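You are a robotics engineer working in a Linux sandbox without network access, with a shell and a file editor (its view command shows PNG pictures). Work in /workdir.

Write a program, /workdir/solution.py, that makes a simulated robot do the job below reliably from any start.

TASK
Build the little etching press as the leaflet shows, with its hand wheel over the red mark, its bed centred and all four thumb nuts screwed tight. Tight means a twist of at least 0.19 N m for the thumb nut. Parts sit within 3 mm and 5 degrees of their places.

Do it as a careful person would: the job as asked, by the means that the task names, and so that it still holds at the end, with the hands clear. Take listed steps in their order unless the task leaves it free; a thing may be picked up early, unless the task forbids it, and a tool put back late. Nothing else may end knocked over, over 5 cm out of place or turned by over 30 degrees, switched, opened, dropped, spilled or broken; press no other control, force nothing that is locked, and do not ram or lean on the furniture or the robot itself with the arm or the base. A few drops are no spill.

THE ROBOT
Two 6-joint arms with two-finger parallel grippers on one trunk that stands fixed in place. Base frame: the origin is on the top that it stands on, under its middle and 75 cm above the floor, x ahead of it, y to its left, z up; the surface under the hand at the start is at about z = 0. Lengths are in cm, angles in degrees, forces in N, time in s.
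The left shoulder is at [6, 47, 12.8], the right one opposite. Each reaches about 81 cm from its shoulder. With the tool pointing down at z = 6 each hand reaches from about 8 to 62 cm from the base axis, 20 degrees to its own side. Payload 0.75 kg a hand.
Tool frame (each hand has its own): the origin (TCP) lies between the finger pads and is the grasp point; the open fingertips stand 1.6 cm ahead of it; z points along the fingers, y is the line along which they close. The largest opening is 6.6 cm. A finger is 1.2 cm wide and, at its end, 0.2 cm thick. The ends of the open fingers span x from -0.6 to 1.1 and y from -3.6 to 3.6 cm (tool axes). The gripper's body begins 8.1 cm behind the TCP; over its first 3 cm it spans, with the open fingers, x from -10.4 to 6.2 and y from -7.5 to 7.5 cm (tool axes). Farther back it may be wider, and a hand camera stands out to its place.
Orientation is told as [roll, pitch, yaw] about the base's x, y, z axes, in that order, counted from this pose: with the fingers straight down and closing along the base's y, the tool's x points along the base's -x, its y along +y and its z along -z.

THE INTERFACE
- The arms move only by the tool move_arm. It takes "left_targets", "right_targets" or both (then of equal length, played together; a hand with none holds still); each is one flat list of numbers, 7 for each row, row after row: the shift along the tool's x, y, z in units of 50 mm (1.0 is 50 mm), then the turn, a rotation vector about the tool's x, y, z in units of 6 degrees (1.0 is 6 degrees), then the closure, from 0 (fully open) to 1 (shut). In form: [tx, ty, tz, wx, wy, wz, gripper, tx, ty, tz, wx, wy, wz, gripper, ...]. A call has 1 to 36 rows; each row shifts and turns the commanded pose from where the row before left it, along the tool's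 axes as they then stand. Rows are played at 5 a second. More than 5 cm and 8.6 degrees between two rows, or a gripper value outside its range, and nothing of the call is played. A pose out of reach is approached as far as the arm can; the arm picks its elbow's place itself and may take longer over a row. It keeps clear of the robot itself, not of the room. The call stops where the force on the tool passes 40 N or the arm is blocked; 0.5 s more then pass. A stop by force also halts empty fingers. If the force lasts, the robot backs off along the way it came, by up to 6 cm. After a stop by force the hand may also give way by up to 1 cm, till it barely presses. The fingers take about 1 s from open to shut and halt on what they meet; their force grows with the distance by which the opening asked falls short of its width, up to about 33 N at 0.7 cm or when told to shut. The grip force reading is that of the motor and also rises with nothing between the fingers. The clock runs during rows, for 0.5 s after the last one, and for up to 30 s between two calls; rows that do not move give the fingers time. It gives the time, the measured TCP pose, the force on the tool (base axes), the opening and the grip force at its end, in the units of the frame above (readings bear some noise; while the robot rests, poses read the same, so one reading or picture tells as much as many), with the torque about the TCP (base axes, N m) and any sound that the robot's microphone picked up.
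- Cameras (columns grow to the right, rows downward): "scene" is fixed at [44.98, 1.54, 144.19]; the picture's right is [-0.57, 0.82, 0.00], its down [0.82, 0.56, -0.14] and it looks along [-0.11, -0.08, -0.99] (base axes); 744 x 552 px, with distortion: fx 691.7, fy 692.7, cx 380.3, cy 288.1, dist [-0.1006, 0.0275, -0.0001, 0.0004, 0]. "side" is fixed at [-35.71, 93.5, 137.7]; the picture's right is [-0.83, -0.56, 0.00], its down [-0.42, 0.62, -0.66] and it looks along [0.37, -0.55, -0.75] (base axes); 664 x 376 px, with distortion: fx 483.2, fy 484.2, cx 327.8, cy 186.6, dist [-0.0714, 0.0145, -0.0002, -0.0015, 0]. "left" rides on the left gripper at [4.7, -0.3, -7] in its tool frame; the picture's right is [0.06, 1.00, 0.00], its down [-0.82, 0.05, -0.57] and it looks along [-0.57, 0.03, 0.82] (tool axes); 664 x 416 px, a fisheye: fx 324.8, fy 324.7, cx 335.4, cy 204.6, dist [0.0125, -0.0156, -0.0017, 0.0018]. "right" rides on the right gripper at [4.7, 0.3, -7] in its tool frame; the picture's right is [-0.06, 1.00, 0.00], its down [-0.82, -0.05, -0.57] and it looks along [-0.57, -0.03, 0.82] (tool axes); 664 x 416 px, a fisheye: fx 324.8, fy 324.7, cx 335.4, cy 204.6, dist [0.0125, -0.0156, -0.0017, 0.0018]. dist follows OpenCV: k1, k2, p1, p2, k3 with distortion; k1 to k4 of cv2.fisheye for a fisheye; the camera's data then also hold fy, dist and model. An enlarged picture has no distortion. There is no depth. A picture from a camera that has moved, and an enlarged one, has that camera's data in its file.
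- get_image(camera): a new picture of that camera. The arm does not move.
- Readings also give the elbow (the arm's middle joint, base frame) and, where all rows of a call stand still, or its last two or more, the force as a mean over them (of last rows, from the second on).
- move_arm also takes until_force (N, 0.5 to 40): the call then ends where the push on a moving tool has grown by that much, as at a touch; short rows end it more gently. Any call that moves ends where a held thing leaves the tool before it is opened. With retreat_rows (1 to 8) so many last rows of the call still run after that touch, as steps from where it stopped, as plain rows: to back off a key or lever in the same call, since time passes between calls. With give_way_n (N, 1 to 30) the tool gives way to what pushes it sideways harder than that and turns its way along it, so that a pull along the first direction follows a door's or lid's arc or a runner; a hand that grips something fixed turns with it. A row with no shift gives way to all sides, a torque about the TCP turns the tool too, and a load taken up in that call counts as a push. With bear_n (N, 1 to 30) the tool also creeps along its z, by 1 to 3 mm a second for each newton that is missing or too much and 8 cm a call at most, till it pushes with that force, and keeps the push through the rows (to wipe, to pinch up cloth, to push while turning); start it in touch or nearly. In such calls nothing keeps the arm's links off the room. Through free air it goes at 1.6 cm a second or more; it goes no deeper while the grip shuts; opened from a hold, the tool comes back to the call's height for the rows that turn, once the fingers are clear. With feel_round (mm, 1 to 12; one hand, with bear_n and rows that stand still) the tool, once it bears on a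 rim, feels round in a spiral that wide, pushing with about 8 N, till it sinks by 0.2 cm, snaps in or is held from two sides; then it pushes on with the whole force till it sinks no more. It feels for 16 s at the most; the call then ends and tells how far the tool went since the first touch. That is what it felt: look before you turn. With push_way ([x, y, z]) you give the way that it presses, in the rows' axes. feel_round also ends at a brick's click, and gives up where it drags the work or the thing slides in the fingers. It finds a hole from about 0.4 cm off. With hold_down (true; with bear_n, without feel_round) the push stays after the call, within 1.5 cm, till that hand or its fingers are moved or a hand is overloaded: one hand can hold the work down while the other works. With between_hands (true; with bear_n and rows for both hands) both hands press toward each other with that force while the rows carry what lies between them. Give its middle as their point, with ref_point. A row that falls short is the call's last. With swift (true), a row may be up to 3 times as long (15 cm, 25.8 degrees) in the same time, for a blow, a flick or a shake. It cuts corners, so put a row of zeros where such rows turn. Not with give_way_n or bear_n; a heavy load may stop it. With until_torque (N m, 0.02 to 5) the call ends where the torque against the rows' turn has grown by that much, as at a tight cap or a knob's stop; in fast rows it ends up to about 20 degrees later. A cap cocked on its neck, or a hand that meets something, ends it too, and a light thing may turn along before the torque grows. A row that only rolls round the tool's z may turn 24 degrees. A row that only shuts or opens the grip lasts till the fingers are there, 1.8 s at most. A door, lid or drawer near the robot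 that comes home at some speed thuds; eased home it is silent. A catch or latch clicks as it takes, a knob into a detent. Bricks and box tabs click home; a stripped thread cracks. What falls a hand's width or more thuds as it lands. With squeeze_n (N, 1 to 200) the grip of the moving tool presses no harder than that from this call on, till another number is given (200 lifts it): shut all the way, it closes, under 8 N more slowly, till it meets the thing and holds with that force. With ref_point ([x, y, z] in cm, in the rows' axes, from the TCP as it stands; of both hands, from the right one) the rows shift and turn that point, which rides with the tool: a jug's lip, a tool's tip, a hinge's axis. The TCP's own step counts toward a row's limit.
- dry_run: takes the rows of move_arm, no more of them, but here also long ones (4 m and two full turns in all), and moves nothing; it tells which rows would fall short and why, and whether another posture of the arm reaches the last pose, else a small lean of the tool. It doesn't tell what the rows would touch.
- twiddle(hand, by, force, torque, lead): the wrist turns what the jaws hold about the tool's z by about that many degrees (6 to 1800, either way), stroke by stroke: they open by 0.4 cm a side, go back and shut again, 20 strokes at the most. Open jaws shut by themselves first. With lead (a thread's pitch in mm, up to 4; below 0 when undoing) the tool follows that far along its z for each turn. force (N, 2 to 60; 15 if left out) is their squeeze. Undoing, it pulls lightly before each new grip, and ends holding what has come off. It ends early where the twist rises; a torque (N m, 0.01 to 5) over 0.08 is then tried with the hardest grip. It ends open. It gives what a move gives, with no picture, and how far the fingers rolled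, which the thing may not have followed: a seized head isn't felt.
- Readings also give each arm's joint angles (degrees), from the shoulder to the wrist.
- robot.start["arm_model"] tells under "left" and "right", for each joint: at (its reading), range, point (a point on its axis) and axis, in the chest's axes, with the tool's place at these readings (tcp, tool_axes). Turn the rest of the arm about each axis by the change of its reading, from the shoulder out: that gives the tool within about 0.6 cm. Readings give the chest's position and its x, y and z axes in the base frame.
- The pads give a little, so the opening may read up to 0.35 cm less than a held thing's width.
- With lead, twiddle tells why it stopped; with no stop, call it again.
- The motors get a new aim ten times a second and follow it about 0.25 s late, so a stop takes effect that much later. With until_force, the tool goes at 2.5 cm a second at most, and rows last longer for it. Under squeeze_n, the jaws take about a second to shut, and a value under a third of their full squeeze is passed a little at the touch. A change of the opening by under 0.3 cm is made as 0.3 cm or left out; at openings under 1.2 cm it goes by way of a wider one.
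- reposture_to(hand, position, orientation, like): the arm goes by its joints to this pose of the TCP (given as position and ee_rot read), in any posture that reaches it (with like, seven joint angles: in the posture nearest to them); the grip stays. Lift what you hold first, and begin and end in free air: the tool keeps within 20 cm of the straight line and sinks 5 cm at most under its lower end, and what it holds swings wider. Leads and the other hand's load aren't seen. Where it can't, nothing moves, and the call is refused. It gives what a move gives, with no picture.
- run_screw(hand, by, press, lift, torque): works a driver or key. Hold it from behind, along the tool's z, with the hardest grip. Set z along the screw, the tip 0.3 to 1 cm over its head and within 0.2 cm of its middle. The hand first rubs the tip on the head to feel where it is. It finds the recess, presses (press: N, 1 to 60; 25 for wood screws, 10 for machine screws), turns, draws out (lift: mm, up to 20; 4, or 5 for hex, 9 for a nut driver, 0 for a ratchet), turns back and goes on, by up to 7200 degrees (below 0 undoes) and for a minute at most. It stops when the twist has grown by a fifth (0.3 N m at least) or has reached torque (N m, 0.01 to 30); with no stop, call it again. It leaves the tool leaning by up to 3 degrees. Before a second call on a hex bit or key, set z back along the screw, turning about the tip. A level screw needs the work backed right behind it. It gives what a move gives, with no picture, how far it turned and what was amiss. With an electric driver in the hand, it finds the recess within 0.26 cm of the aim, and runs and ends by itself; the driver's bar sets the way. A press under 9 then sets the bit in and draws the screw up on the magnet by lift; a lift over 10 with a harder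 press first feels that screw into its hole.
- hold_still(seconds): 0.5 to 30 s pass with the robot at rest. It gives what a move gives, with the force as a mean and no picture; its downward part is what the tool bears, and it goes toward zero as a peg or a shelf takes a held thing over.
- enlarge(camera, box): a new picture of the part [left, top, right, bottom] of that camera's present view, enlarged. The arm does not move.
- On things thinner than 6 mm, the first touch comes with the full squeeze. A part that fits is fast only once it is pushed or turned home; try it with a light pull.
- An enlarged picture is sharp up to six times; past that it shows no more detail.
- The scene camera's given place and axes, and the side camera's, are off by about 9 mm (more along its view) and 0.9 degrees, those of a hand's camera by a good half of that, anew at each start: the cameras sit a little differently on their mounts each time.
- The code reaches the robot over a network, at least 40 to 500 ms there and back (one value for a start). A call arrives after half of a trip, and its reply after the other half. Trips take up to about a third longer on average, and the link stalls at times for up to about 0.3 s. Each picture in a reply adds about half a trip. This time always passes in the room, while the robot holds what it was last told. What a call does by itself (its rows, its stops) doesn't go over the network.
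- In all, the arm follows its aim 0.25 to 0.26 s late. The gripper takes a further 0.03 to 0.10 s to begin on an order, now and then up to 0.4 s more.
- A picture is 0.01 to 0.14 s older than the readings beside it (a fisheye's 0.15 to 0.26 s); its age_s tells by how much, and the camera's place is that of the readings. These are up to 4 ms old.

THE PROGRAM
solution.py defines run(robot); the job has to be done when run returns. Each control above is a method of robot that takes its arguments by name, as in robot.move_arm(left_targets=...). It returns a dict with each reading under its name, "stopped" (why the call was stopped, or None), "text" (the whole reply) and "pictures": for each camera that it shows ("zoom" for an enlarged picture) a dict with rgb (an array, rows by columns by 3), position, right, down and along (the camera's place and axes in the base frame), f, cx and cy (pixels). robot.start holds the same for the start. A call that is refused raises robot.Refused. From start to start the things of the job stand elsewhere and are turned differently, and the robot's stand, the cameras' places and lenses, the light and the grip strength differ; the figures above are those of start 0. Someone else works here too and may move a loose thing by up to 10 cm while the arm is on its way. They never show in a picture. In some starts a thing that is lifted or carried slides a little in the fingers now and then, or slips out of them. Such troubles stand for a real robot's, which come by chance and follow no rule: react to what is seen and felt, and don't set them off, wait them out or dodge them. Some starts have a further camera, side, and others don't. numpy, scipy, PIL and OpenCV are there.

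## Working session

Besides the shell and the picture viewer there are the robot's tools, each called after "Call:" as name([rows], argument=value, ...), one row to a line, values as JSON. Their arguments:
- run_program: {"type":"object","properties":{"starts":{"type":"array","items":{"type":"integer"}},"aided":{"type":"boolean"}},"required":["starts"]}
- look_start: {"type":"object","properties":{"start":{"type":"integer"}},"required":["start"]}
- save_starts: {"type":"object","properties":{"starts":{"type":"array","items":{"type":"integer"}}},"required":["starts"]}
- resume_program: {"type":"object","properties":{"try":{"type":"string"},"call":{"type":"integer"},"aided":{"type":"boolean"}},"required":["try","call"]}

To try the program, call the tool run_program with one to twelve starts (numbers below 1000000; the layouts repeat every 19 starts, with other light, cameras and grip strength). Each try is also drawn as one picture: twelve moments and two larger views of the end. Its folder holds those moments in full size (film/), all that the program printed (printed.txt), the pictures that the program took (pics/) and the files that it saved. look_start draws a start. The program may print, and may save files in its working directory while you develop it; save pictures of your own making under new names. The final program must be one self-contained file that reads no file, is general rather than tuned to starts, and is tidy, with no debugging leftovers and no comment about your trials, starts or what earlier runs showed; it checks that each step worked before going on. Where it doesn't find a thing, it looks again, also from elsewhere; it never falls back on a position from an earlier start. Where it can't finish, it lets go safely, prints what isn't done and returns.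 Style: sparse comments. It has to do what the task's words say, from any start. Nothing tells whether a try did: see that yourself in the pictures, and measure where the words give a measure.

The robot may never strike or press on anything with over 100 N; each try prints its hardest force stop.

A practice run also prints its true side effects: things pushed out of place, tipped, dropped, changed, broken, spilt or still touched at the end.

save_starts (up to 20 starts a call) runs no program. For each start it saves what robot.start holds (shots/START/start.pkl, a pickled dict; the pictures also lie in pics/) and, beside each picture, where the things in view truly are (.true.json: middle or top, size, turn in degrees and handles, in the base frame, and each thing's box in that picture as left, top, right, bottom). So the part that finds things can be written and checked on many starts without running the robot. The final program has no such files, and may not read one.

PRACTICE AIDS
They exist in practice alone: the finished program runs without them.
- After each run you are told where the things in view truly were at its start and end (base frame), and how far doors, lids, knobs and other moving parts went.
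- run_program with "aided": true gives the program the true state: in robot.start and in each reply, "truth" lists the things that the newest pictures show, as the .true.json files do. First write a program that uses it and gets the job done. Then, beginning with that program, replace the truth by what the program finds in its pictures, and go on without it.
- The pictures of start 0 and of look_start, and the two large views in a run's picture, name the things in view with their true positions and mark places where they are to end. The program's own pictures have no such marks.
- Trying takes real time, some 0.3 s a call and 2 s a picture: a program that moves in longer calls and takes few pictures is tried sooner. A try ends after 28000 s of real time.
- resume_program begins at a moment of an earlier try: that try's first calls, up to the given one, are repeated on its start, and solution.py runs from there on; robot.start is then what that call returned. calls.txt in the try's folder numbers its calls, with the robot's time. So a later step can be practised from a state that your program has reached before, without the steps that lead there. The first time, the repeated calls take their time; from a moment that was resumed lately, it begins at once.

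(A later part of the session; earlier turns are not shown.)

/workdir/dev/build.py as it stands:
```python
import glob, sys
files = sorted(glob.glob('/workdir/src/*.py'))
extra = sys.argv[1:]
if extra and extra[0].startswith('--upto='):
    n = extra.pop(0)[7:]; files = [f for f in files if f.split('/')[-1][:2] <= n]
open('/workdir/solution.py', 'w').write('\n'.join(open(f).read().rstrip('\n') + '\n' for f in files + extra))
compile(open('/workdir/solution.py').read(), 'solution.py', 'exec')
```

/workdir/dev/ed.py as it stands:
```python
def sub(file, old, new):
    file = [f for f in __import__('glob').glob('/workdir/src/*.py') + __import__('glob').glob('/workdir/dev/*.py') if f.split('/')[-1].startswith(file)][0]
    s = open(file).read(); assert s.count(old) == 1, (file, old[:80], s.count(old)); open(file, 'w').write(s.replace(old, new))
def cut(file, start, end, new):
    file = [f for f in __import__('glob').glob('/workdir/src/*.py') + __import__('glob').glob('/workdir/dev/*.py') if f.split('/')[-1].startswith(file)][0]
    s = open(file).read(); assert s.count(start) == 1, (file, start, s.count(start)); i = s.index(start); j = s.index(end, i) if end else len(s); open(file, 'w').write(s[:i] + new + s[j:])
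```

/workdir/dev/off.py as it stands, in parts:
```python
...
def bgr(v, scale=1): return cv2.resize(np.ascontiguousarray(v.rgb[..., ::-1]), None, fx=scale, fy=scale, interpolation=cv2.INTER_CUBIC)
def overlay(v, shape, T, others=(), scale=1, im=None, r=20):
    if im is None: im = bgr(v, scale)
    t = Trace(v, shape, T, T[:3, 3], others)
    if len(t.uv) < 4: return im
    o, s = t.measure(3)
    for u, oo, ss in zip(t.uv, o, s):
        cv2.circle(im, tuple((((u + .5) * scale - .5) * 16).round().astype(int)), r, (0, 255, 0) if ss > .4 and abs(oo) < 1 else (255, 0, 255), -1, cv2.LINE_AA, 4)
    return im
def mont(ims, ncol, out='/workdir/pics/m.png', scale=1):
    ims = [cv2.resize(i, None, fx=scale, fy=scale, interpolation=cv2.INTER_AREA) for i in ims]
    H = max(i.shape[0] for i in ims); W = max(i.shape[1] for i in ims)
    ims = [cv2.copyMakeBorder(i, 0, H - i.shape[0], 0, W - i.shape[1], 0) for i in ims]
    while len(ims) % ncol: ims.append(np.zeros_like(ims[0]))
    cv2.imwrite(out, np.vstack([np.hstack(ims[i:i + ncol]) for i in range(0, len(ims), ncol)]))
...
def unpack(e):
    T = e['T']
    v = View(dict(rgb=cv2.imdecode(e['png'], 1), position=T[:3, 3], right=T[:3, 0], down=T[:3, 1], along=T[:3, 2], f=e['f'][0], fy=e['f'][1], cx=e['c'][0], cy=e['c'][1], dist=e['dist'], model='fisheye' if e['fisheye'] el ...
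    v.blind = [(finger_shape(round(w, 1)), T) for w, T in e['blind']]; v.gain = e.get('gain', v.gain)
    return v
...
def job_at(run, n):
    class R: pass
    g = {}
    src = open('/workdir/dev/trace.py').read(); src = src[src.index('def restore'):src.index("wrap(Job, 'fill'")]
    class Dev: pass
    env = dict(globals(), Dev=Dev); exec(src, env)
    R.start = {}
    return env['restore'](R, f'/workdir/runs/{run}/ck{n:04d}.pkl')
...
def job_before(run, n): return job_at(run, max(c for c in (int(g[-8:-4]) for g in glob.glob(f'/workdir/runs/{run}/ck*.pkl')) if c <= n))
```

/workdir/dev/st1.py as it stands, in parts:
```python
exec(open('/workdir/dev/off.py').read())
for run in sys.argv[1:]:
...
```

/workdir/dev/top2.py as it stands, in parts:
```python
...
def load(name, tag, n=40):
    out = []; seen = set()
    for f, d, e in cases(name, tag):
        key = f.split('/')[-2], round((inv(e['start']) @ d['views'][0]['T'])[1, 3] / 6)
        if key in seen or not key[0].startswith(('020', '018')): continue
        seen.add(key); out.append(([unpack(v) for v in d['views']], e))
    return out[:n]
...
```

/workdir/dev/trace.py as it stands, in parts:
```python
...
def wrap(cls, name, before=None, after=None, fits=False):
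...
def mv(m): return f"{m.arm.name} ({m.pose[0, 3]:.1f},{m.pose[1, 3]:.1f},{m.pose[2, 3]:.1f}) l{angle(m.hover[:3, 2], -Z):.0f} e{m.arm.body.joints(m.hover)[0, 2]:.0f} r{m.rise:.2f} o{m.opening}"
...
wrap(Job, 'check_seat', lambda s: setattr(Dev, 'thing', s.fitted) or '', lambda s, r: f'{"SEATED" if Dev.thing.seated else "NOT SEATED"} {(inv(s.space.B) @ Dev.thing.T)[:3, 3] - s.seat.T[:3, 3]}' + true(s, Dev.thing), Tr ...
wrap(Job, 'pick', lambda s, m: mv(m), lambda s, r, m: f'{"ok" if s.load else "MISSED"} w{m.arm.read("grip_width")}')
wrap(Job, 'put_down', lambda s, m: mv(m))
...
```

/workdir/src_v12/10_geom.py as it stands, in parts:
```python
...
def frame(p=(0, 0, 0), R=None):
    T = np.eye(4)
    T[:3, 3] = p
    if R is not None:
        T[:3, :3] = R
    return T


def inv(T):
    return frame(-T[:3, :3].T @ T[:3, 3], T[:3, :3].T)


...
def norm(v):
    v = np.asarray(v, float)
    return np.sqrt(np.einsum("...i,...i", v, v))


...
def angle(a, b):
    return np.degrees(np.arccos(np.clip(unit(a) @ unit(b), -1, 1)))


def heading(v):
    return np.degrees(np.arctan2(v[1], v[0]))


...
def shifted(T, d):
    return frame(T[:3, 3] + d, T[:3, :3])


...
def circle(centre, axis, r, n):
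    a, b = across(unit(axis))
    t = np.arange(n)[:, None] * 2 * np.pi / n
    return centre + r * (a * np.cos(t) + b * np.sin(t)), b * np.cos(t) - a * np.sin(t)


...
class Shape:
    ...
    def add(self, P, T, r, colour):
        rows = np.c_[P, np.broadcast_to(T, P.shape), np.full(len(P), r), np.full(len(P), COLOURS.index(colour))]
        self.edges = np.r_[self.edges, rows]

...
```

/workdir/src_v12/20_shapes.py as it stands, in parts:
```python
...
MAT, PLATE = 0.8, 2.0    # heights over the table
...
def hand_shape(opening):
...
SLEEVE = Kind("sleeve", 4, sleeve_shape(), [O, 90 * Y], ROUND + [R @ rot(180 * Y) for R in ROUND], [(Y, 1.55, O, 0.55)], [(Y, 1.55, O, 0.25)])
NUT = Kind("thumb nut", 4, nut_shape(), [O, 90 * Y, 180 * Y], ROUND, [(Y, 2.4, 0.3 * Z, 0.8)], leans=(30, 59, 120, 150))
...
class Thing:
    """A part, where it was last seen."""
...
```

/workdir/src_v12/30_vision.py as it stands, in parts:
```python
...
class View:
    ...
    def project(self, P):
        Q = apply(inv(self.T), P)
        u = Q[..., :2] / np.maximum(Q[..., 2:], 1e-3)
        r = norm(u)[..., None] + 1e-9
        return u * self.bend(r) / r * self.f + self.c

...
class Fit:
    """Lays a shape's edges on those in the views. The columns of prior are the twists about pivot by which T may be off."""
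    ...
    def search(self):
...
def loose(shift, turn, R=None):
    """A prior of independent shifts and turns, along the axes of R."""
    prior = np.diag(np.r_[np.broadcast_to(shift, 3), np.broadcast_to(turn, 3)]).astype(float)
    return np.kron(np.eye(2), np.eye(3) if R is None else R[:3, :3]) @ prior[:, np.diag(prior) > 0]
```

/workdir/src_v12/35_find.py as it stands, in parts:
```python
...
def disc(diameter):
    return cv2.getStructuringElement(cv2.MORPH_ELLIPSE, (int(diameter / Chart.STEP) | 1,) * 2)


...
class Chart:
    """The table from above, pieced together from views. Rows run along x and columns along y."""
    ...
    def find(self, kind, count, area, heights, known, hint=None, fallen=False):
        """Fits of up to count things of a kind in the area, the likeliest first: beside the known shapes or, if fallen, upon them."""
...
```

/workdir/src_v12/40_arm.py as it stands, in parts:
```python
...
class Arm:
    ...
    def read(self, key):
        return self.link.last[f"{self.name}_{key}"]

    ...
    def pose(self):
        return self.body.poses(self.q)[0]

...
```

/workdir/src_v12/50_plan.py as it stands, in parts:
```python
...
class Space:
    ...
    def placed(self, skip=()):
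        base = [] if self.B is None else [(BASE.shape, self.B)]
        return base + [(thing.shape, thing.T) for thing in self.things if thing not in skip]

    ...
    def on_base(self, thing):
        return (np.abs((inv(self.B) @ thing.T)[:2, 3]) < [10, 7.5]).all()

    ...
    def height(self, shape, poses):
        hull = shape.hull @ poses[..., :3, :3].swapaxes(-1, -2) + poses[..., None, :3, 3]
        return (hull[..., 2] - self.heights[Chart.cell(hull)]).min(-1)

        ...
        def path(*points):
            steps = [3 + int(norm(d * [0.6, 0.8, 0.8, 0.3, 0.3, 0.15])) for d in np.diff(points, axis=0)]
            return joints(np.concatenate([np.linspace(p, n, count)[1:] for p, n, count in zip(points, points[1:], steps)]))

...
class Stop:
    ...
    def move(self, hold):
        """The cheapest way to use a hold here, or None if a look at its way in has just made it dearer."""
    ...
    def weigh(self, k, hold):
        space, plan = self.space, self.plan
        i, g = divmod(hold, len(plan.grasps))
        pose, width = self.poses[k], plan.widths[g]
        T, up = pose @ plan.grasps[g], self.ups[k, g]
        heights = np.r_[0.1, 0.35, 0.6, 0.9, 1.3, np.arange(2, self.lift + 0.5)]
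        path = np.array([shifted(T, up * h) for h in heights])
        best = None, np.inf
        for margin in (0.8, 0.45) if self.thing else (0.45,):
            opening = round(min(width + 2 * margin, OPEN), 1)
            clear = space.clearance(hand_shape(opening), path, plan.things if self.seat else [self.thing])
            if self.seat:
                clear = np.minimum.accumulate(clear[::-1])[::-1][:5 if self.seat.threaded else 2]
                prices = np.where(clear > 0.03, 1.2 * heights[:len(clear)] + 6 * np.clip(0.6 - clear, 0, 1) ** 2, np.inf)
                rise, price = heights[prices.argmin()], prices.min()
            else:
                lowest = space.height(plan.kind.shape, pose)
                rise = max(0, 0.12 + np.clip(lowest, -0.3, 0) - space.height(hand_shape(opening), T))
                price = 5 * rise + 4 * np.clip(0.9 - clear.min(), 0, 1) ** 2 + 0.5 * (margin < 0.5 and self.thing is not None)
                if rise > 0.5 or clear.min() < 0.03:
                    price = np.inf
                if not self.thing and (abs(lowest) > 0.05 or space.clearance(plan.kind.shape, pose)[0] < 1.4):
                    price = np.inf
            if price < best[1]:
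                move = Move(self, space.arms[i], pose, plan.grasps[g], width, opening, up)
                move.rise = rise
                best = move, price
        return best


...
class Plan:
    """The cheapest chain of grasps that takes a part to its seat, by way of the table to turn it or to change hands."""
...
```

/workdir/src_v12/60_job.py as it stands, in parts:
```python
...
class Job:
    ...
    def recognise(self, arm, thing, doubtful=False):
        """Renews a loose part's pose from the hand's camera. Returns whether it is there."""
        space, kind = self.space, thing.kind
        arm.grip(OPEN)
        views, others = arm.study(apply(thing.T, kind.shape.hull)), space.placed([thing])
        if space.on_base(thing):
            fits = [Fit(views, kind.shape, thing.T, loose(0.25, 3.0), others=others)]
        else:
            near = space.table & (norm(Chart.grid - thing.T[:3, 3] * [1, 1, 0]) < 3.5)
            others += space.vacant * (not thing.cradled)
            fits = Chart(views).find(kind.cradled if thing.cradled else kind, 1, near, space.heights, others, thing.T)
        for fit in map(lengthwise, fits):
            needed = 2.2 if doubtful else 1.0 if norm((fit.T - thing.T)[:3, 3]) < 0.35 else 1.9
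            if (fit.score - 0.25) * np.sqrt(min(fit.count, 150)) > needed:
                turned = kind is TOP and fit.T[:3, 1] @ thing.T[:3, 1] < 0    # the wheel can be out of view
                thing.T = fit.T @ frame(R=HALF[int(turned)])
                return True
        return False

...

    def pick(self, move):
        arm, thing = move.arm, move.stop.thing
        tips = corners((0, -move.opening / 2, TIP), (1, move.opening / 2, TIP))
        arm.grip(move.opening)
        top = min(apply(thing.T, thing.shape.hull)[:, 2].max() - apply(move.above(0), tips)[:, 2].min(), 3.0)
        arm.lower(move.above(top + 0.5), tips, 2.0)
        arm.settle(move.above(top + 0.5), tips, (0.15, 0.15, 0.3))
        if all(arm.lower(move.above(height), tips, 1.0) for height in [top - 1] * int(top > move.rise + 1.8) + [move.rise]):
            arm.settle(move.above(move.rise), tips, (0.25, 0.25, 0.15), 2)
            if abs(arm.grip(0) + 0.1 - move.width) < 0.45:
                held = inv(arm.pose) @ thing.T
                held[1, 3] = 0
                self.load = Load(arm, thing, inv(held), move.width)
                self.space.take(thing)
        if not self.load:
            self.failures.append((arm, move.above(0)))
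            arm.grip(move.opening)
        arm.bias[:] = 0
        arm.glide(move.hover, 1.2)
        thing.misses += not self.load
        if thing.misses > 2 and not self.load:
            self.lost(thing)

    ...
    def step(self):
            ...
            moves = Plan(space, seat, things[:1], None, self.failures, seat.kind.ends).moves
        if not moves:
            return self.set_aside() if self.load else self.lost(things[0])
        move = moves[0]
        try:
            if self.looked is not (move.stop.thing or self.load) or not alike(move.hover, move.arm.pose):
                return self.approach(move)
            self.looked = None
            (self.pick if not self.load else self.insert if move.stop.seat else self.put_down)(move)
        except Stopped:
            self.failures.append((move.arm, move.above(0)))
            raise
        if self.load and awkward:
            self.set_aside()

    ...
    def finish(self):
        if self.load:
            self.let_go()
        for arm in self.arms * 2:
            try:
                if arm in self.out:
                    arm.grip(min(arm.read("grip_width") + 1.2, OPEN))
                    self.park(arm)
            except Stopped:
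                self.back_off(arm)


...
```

View /workdir/runs/036_start226/film.png

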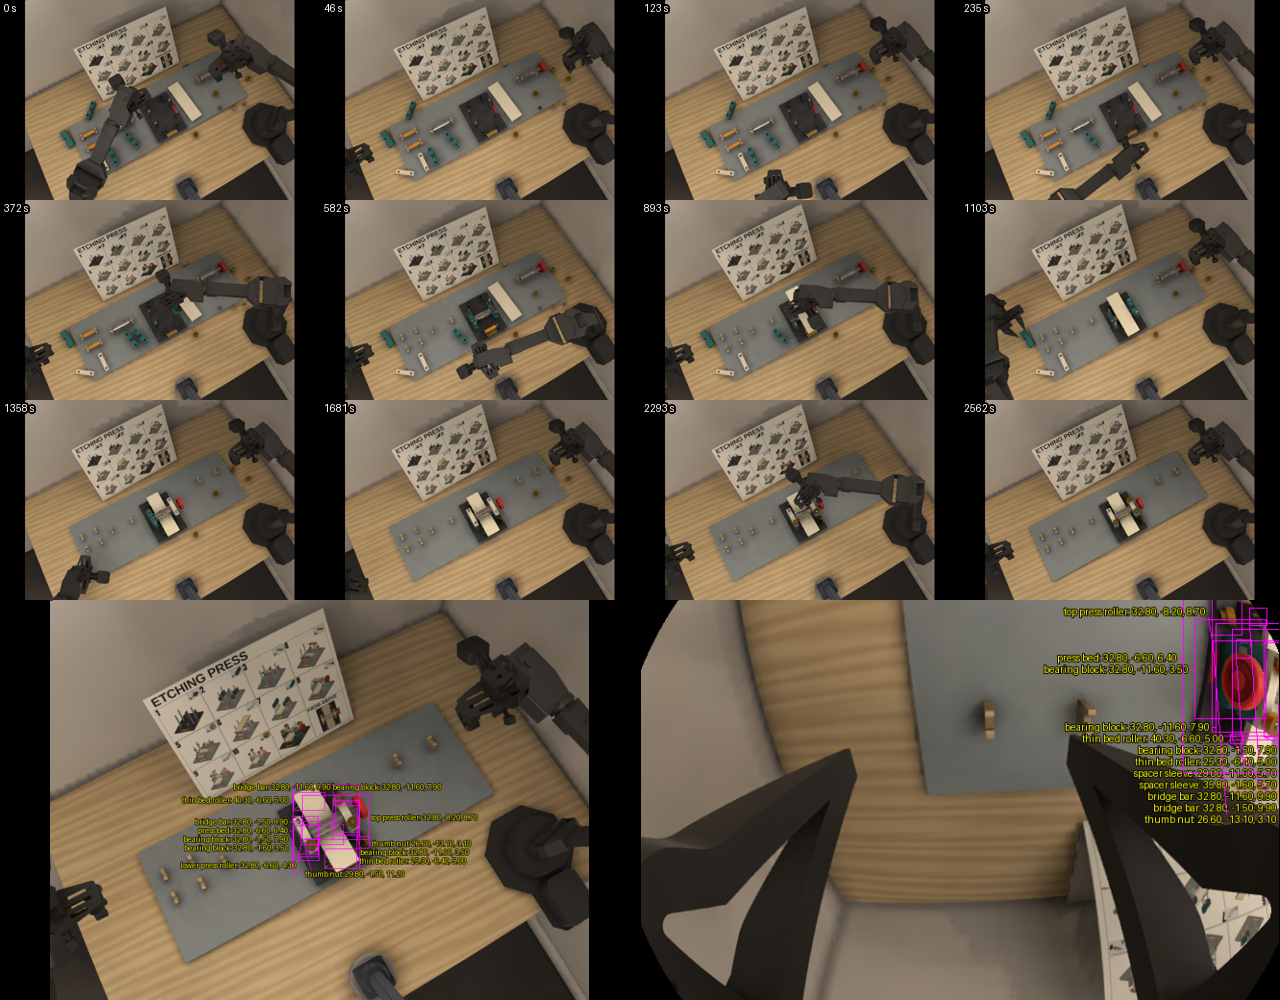

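```bash
cd /workdir; sed -n 366,384p runs/036_start223/log.txt | cut -c1-200; cat > /tmp/t1.py <<'EOF'
exec(open('/workdir/dev/off.py').read())
run='036_start226'
ims=[]
for n in (942,947,980,985,1088,1093,1571,1576,1609,1614,1020,1025,1098,1103,1108,1114):
    d=pickle.load(open(f'runs/{run}/v{n:04d}_recognise.pkl','rb'))
    job=job_before(run,n); sp=job.space
    views=[unpack(e) for e in d['views']]
    T0=d['fits'][0]['start']
    near = sp.table & (norm(Chart.grid - T0[:3, 3] * [1, 1, 0]) < 3.5)
    t=time.time()
    fits=Chart(views).find(NUT,1,near,sp.heights,[(s,T) for s,T in sp.placed() if norm(T[:3,3]-T0[:3,3])>2],T0)
    print(n,'old %.2f'%d['fits'][0]['score'],d['fits'][0]['T'][:3,3],'%.0f'%angle(d['fits'][0]['T'][:3,2],Z),'new',[('%.2f'%g.score,g.count,g.T[:3,3],'tilt %.0f yaw %.0f'%(angle(g.T[:3,2],Z),heading(g.T[:3,2]))) for g in fits],'%.1fs'%(time.time()-t))
    ims.append(overlay(views[1],NUT.shape,fits[0].T if fits else T0,sp.placed())[130:530,130:530])
mont(ims[:12],4,'/tmp/m.jpg',0.7)
EOF
python3 /tmp/t1.py
```

```text
   509 c340     fit sleeve 0.62 n66 d[ 0.    0.01  0.   -0.05  0.05  0.  ] s-0 all 0.62
   509 c340   check_seat -> SEATED [0. 0. 0.]
   509 c340  fill ======== sleeve [ 3.  -5.   3.7] cpu75 MB293
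   509 c340   __init__ -> plan 1.3 right (20.6,-30.2,0.7) l0 e128 r0.00 o3.2 | right (36.1,-11.0,5.7) l0 e61 r0.35 o2.4
   518 c345     fit sleeve 0.71 n137 d[ 0.11  0.08 -0.02  0.08  0.04 -0.08] s1 all 0.71 0.71 0.25 0.22 0.24 0.22 0.27 0.25 0.70 0.70 0.16 0.23 0.24 0.22
   518 c345   recognise -> True [ 20.67 -30.16   0.69] yaw-0 tilt0.0
   518 c345   __init__ -> plan 0.9 right (20.7,-30.2,0.7) l0 e128 r0.00 o3.2 | right (36.1,-11.0,5.7) l0 e61 r0.35 o2.4
   518 c345   pick right (20.7,-30.2,0.7) l0 e128 r0.00 o3.2
   522 c347     glide -> z3.49 miss [ 0.07  0.12 -0.01 -0.12  0.05 -0.06] F[ 0.9 -0.1  0.7]
   522 c347    lower -> ok
   524 c348      STOP move_arm stopped in row 3 (right hand): the force on the tool passed its limit at 40 N (the readings are from after the stop); the commanded pose is now the me []
   524 c348      glide RAISED Stopped('stopped in row 3 (right hand): the force on the tool passed its limit at 40 N (the readings are from after the stop); the commanded pose is now the measured one'
   524 c348     lower RAISED Stopped('stopped in row 3 (right hand): the force on the tool passed its limit at 40 N (the readings are from after the stop); the commanded pose is now the measured one')
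   524 c348    pick RAISED Stopped('stopped in row 3 (right hand): the force on the tool passed its limit at 40 N (the readings are from after the stop); the commanded pose is now the measured one')
   524 c348   back_off BACK right
   524 c349    anchor -> () F [0.2, -0.4, 0.3] [0.0, -0.06, 0.0]
   527 c350   __init__ -> plan 1.3 right (20.7,-30.2,0.7) l0 e129 r0.00 o3.2 | right (36.1,-11.0,5.7) l0 e61 r0.35 o2.4
   536 c355     fit sleeve 0.72 n135 d[-0.01 -0.08  0.01 -0.13 -0.1   0.02] s0 all 0.72 0.72 0.26 0.25 0.25 0.28 0.28 0.22 0.13 0.27 0.17 0.15 0.20 0.13
   536 c355   recognise -> True [ 20.65 -30.24   0.7 ] yaw-0 tilt0.0
942 old 0.18 [ 26.13 -12.89   2.7 ] 3 new [('0.39', 208, array([ 26.33, -12.88,   3.15]), 'tilt 59 yaw 106')] 3.2s
947 old 0.25 [ 26.2  -12.82   2.79] 1 new [('0.43', 198, array([ 26.32, -12.9 ,   3.14]), 'tilt 59 yaw 106')] 3.4s
980 old 0.16 [ 26.23 -12.66   3.3 ] 90 new [('0.47', 204, array([ 26.31, -12.9 ,   3.14]), 'tilt 59 yaw 106')] 3.6s
985 old 0.25 [ 26.31 -12.96   3.08] 86 new [('0.47', 196, array([ 26.29, -12.96,   3.15]), 'tilt 59 yaw 106')] 1.9s
1088 old 0.16 [ 26.41 -12.8    3.2 ] 59 new [] 2.3s
1093 old 0.18 [ 26.5  -13.01   3.09] 59 new [('0.45', 203, array([ 26.24, -12.98,   3.15]), 'tilt 59 yaw 106')] 2.9s
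1571 old 0.22 [ 26.26 -12.85   2.68] 1 new [('0.43', 206, array([ 26.22, -12.92,   3.15]), 'tilt 59 yaw 106')] 1.9s
1576 old 0.21 [ 26.13 -12.64   2.73] 0 new [('0.54', 142, array([ 26.26, -12.95,   3.06]), 'tilt 62 yaw 106')] 3.0s
1609 old 0.21 [ 26.29 -12.9    2.76] 1 new [('0.42', 201, array([ 26.27, -12.94,   3.15]), 'tilt 59 yaw 106')] 2.0s
1614 old 0.21 [ 26.06 -12.88   2.76] 2 new [('0.44', 204, array([ 26.27, -12.93,   3.15]), 'tilt 59 yaw 106')] 1.9s
1020 old 0.00 [24.41 -4.58  3.45] 91 new [] 0.2s
1025 old 0.34 [23.65 -5.17  3.23] 89 new [('0.66', 49, array([24.33, -4.6 ,  3.51]), 'tilt 120 yaw -180')] 2.2s
1098 old 0.00 [23.72 -4.94  2.88] 84 new [] 0.8s
1103 old 0.00 [23.28 -4.42  3.25] 90 new [] 0.2s
1108 old 0.00 [23.27 -6.65  3.25] 90 new [] 0.2s
1114 old 0.00 [23.27 -6.65  3.25] 90 new [] 0.2s
```

View /tmp/m.jpg

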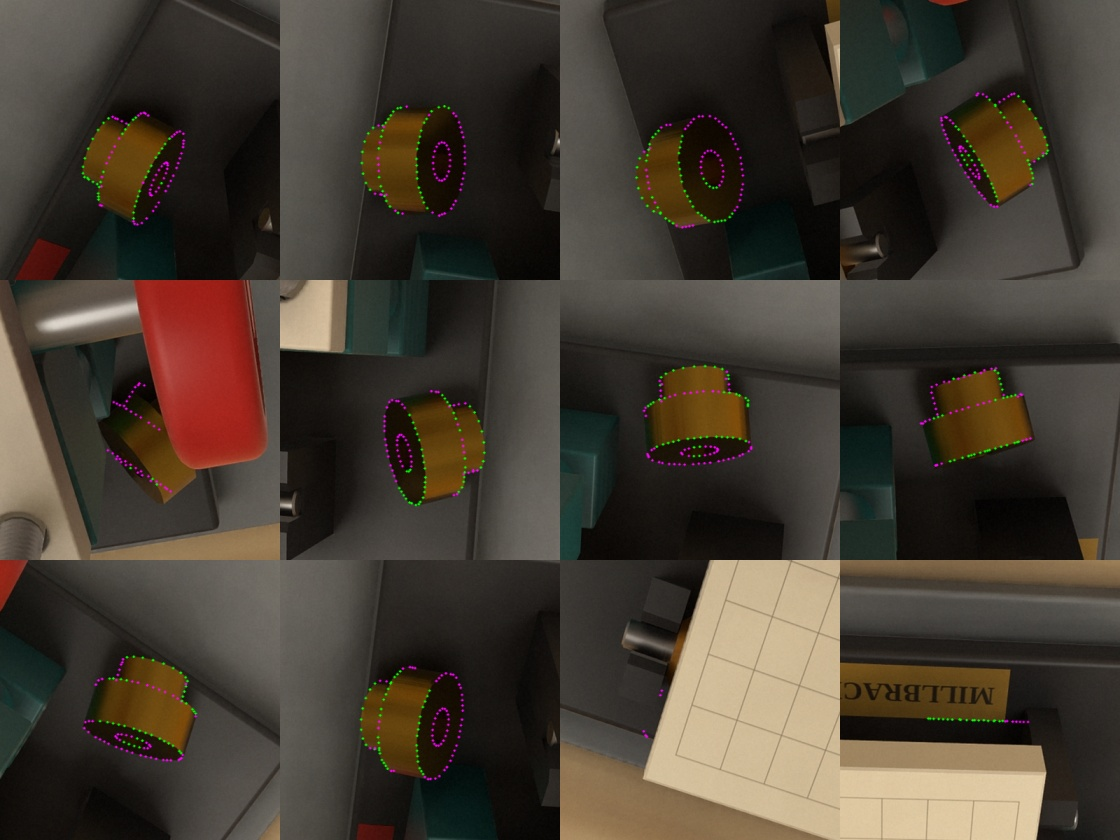

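```bash
cd /workdir; cat > /tmp/e.py <<'EOF'
exec(open('/workdir/dev/ed.py').read())
cut('60', '''        if space.on_base(thing):
            fits = [Fit(views, kind.shape, thing.T, loose(0.25, 3.0), others=others)]''', '''        for fit in map(lengthwise, fits):''',
'''        near = space.table & (norm(Chart.grid - thing.T[:3, 3] * [1, 1, 0]) < 3.5)
        if space.on_base(thing):
            fits = [Fit(views, kind.shape, thing.T, loose(0.25, 3.0), others=others)]
            if kind.small:    # a half-hidden match can be the brass name plate
                fits += [fit for fit in Chart(views).find(kind, 1, near, space.heights, others, thing.T) if fit.count > 115]
                fits.sort(key=lambda fit: (0.25 - fit.score) * fit.count)
        else:
            others += space.vacant * (not thing.cradled)
            fits = Chart(views).find(kind.cradled if thing.cradled else kind, 1, near, space.heights, others, thing.T)
''')
EOF
python3 /tmp/e.py; cat > /tmp/t2.py <<'EOF'
exec(open('/workdir/dev/off.py').read())
run='036_start226'
class Fake:
    def __init__(s,v): s.v=v
    def grip(s,*a): pass
    def study(s,*a): return s.v
for n,ck in ((947,937),(1576,1565)):
    d=pickle.load(open(f'runs/{run}/v{n:04d}_recognise.pkl','rb'))
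    job=job_before(run,n); sp=job.space
    th=Thing(NUT,d['fits'][0]['start'])
    print(n,job.recognise(Fake([unpack(e) for e in d['views']]),th,True),(inv(sp.B)@th.T)[:3,3],angle(th.T[:3,2],Z),heading(th.T[:3,2]))
    sp.add(th); seat=[s for s in job.seats if not s.thing][0]
    def show(p): print('%.1f'%p.cost,[(m.arm.name,m.pose[:3,3].round(1).tolist(),'t%.0f l%.0f toward%.0f close%.0f r%.2f o%.1f'%(angle(m.pose[:3,2],Z),angle(m.hover[:3,2],-Z),heading(-m.hover[:3,2]),heading(m.hover[:3,1]),m.rise,m.opening)) for m in p.moves[:2]])
    show(Plan(sp,seat,[th],None,[]))
    th.T=frame(th.T[:3,3]); show(Plan(sp,seat,[th],None,[],NUT.ends))
job=job_before('036_start223',345); sp=job.space
d=pickle.load(open('runs/036_start223/v0345_recognise.pkl','rb')); v=unpack(d['views'][0])
im=bgr(v); P=Chart.grid[::3,::3][(sp.heights>0)[::3,::3]^(cv2.erode(np.uint8(sp.heights>0),disc(1))>0)[::3,::3]]+MAT*Z
for u in v.project(P): cv2.circle(im,tuple(u.round().astype(int).tolist()),1,(0,0,255),-1)
mont([im,bgr(unpack(pickle.load(open('runs/036_start223/v0355_recognise.pkl','rb'))['views'][0]))],2,'/tmp/m.jpg',0.9)
EOF
python3 /tmp/t2.py; sed -n 384,400p runs/036_start223/log.txt | cut -c1-160; sed -n 345,352p runs/036_start223/calls.txt
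```

```text
947 True [-6.15 -6.54  1.14] 59.036370357507884 106.33748994867814
inf []
9.3 [('right', [26.3, -12.9, 3.1], 't0 l27 toward-136 close-46 r0.00 o3.3'), ('right', [14.0, -6.0, 0.8], 't0 l27 toward-135 close-45 r0.00 o3.3')]
1576 True [-6.21 -6.6   1.08] 62.28039990178521 105.59007778462767
inf []
10.4 [('right', [26.3, -13.0, 3.1], 't0 l27 toward-136 close-46 r0.00 o3.3'), ('right', [14.0, -6.0, 0.8], 't0 l27 toward-135 close-45 r0.00 o3.3')]
   536 c355   recognise -> True [ 20.65 -30.24   0.7 ] yaw-0 tilt0.0
   536 c355   __init__ -> plan 0.9 right (20.6,-30.2,0.7) l0 e129 r0.00 o3.2 | right (36.1,-11.0,5.7) l0 e61 r0.35 o2.4
   536 c355   pick right (20.6,-30.2,0.7) l0 e129 r0.00 o3.2
   540 c357     glide -> z3.50 miss [-0.02 -0.09  0.    0.24 -0.33  0.06] F[-0.4  0.8  0.9]
   540 c357    lower -> ok
   541 c358     glide -> z1.75 miss [0.   0.16 0.12 0.19 0.05 0.19] F[ 0.  -0.4  4. ]
   541 c358    lower -> ok
   544 c360    glide -> z7.25 miss [ 0.07 -0.03 -0.01 -0.12  0.12 -0.37] F[ 0.5 -0.6 -2.6]
   544 c360   pick -> ok w1.48
   544 c360   __init__ -> plan 1.1 right (36.1,-11.0,5.7) l0 e63 r0.60 o2.4
   547 c364     fit sleeve 0.64 n102 d[-0.02 -0.02  0.02 -0.15  0.11 -0.  ] s0 all 0.64
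   547 c364   inspect -> True held [0.35 0.02 0.91] w1.48
   547 c364     fit base 0.68 n254 d[ 0.02 -0.03  0.03 -0.1   0.04  0.11] s1 all 0.68
   547 c364   base_seen -> [ 0.02 -0.02  0.03 -0.1   0.04  0.11]
   547 c364   __init__ -> plan 0.7 right (36.1,-11.0,5.7) l0 e63 r0.60 o2.4
   547 c364   insert right (36.1,-11.0,5.7) l0 e63 r0.60 o2.4
   548 c365     glide -> z14.37 miss [ 0.18  0.12  0.17  0.2  -0.33 -0.56] F[ 0.7  0.4 -0.5]
345 518.3 s enlarge
346 521.1 s move_arm
347 522.3 s move_arm
348 523.8 s move_arm
349 524.5 s reposture_to
350 527.1 s move_arm
351 533.6 s move_arm
352 534.8 s move_arm
```

View /tmp/m.jpg

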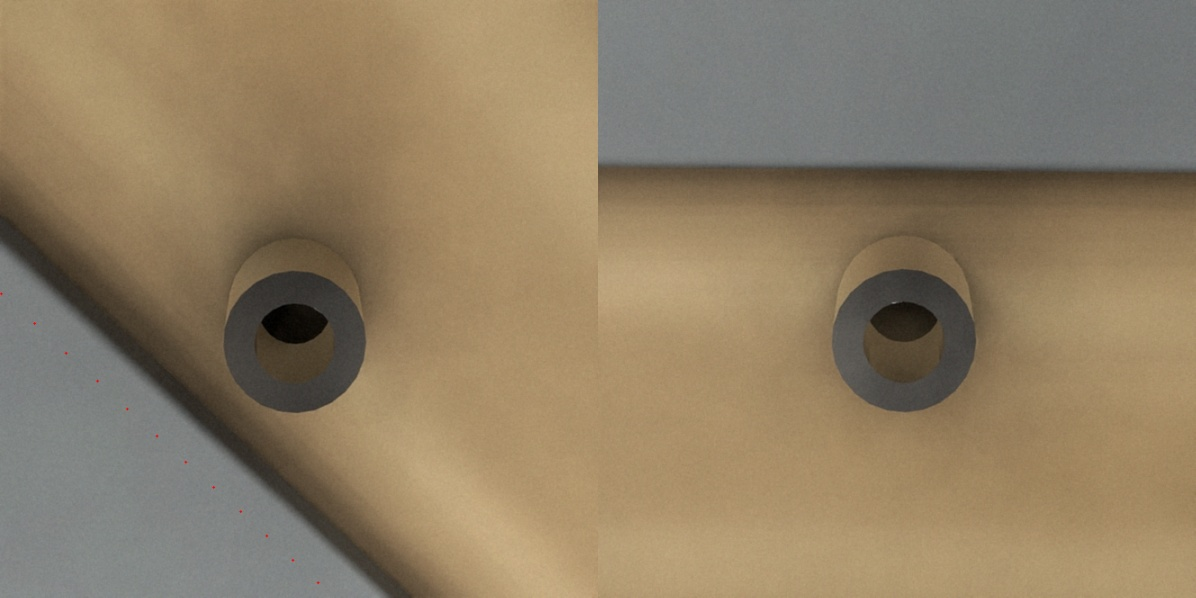

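```bash
cd /workdir; cat > /tmp/e.py <<'EOF'
exec(open('/workdir/dev/ed.py').read())
sub('50', '''                if rise > 0.5 or clear.min() < 0.03:
''', '''                near_step = space.height(hand_shape(opening), np.array([shifted(T, d) for d in circle(O, Z, 0.5, 4)[0]])).min() + rise < -0.25
                price += 0.8 * near_step
                if rise > 0.5 or clear.min() < 0.03:
''')
sub('60', '''    def pick(self, move):''', '''    def pick(self, move, slack):''')
sub('60', '''            if abs(arm.grip(0) + 0.1 - move.width) < 0.45:''', '''            if abs(arm.grip(0) + 0.1 - move.width) < slack:''')
sub('60', '''            (self.pick if not self.load else self.insert if move.stop.seat else self.put_down)(move)
''', '''            if self.load:
                (self.insert if move.stop.seat else self.put_down)(move)
            else:
                self.pick(move, 0.9 if awkward and seat.kind.small else 0.45)
''')
sub('trace', '''wrap(Job, 'pick', lambda s, m: mv(m), lambda s, r, m: f''', '''wrap(Job, 'pick', lambda s, m, k: mv(m), lambda s, r, m, k: f''')
EOF
python3 /tmp/e.py; cat > /tmp/t6.py <<'EOF'
exec(open('/workdir/dev/off.py').read())
class Fake:
    def __init__(s,v): s.v=v
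    def grip(s,*a): pass
    def study(s,*a): return s.v
K={'sleeve':SLEEVE,'thumb nut':NUT}
for log in sorted(glob.glob('runs/0[23][0-9]_*/log.txt')):
    run=log.split('/')[1]
    if run[:3]<'024' or run=='036_start226': continue
    for l in open(log):
        m=re.search(r' c(\d+) .*recognise -> (True|False) (DOUBTFUL )?\[\s*(\S+)\s+(\S+)\s+(\S+)\s*\]',l)
        if not m or not (15<float(m[4])<45 and -15<float(m[5])<7 and float(m[6])>2.4): continue
        n=int(m[1]); f=f'runs/{run}/v{n:04d}_recognise.pkl'
        if not os.path.exists(f): continue
        d=pickle.load(open(f,'rb'))
        if d['fits'][0]['kind'] not in K: continue
        try: job=job_before(run,n)
        except Exception as e: continue
        th=Thing(K[d['fits'][0]['kind']],d['fits'][0]['start'])
        if not job.space.on_base(th): continue
        job.space.things=[t for t in job.space.things if t.seated or norm((t.T-th.T)[:3,3])>1.5]
        r=job.recognise(Fake([unpack(e) for e in d['views']]),th,bool(m[3]))
        print(run,n,th.kind.name,m[2],m[3],'->',r,(inv(job.space.B)@th.T)[:3,3].round(1),flush=True)
EOF
cat > /tmp/t7.py <<'EOF'
exec(open('/workdir/dev/off.py').read())
job=job_before('036_start223',345); sp=job.space; seat=[s for s in job.seats if not s.thing][0]
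th=[t for t in sp.things if t.kind is SLEEVE and not t.seated]
p=Plan(sp,seat,th,None,[]); print(p.cost,[(m.pose[:3,3],heading(m.hover[:3,1])) for m in p.moves])
for run in ('036_start220','036_start222','036_start226','036_start233','036_start227'):
    job=job_at(run,int(sorted(glob.glob(f'runs/{run}/ck*.pkl'))[0][-8:-4])); sp=job.space; out=[]
    for t in sp.things:
        seat=[s for s in job.seats if s.kind is t.kind][0]; out.append('%.1f'%Plan(sp,seat,[t],None,[]).cost)
    print(run,*out,flush=True)
EOF
(timeout 150 python3 /tmp/t6.py > /tmp/o6.txt 2>&1 &); timeout 100 python3 /tmp/t7.py; sed 's#src/\*#src_v12/*#' dev/off.py > /tmp/off12.py; sed 's#/workdir/dev/off.py#/tmp/off12.py#' /tmp/t7.py > /tmp/t8.py; timeout 100 python3 /tmp/t8.py; cat /tmp/o6.txt
```

```text
1.2800000346198956 [(array([ 20.63, -30.17,   0.71]), np.float64(-85.9464046057239)), (array([ 36.07, -11.02,   5.7 ]), np.float64(90.5912299778806))]
036_start220 0.9 2.7 7.1 6.1 6.1 6.1 5.7 4.9 2.0 2.0 1.3 2.7 1.3 7.6 4.9 1.9 3.6 0.9 2.5
036_start222 0.9 3.1 6.1 6.1 6.1 4.9 4.8 3.8 0.9 0.9 6.1 1.3 1.3 1.3 1.3 0.9 0.9 3.3 3.6
036_start226 0.9 9.9 6.1 6.1 23.6 6.3 5.0 4.9 1.9 1.9 1.4 1.4 1.7 1.4 5.3 0.9 3.0 14.0 11.3
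036_start233 0.9 2.7 7.6 7.5 2.1 5.9 4.9 5.1 2.1 2.1 1.3 5.9 1.3 1.3 5.1 0.9 1.3 3.0 0.9
036_start227 0.9 2.7 6.1 6.9 6.2 6.1 4.9 5.0 1.9 1.9 1.4 1.4 1.4 1.4 4.9 2.0 0.9 0.9 3.0
1.2800000346198956 [(array([ 20.63, -30.17,   0.71]), np.float64(139.0535954023966)), (array([ 36.07, -11.02,   5.7 ]), np.float64(90.5912299778806))]
036_start220 0.9 2.7 7.1 6.1 6.1 6.1 5.3 4.9 2.0 2.0 1.3 2.7 1.3 7.6 4.9 1.9 3.6 0.9 1.7
036_start222 0.9 3.1 6.1 6.1 6.1 4.9 4.8 3.8 0.9 0.9 6.1 1.3 1.3 1.3 1.3 0.9 0.9 3.3 3.6
036_start226 0.9 9.9 6.1 6.1 22.8 6.3 5.0 4.9 1.9 1.9 1.4 1.4 1.7 1.4 5.3 0.9 3.0 14.0 11.3
036_start233 0.9 2.7 7.6 7.5 2.1 5.9 4.9 5.1 2.1 2.1 1.3 5.9 1.3 1.3 5.1 0.9 1.3 3.0 0.9
036_start227 0.9 2.7 6.1 6.9 6.2 6.1 4.9 5.0 1.9 1.9 1.4 1.4 1.4 1.4 4.9 2.0 0.9 0.9 3.0
030_start193 759 thumb nut False DOUBTFUL  -> False [-8.9  0.5  1.3]
030_start193 764 thumb nut False DOUBTFUL  -> False [-8.9  0.5  1.3]
030_start193 1433 thumb nut False DOUBTFUL  -> False [-9.   0.5  1.3]
030_start193 1438 thumb nut False DOUBTFUL  -> False [-9.   0.5  1.3]
```

```bash
cd /workdir; rm -rf src_v13; cp -r src src_v13; python3 dev/build.py; awk '{ if (length>m) m=length } END {print m}' solution.py; python3 -c "import ast;ast.parse(open('solution.py').read())"; grep -c Dev solution.py; cp solution.py final_v13.py
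```

```text
149
0
```

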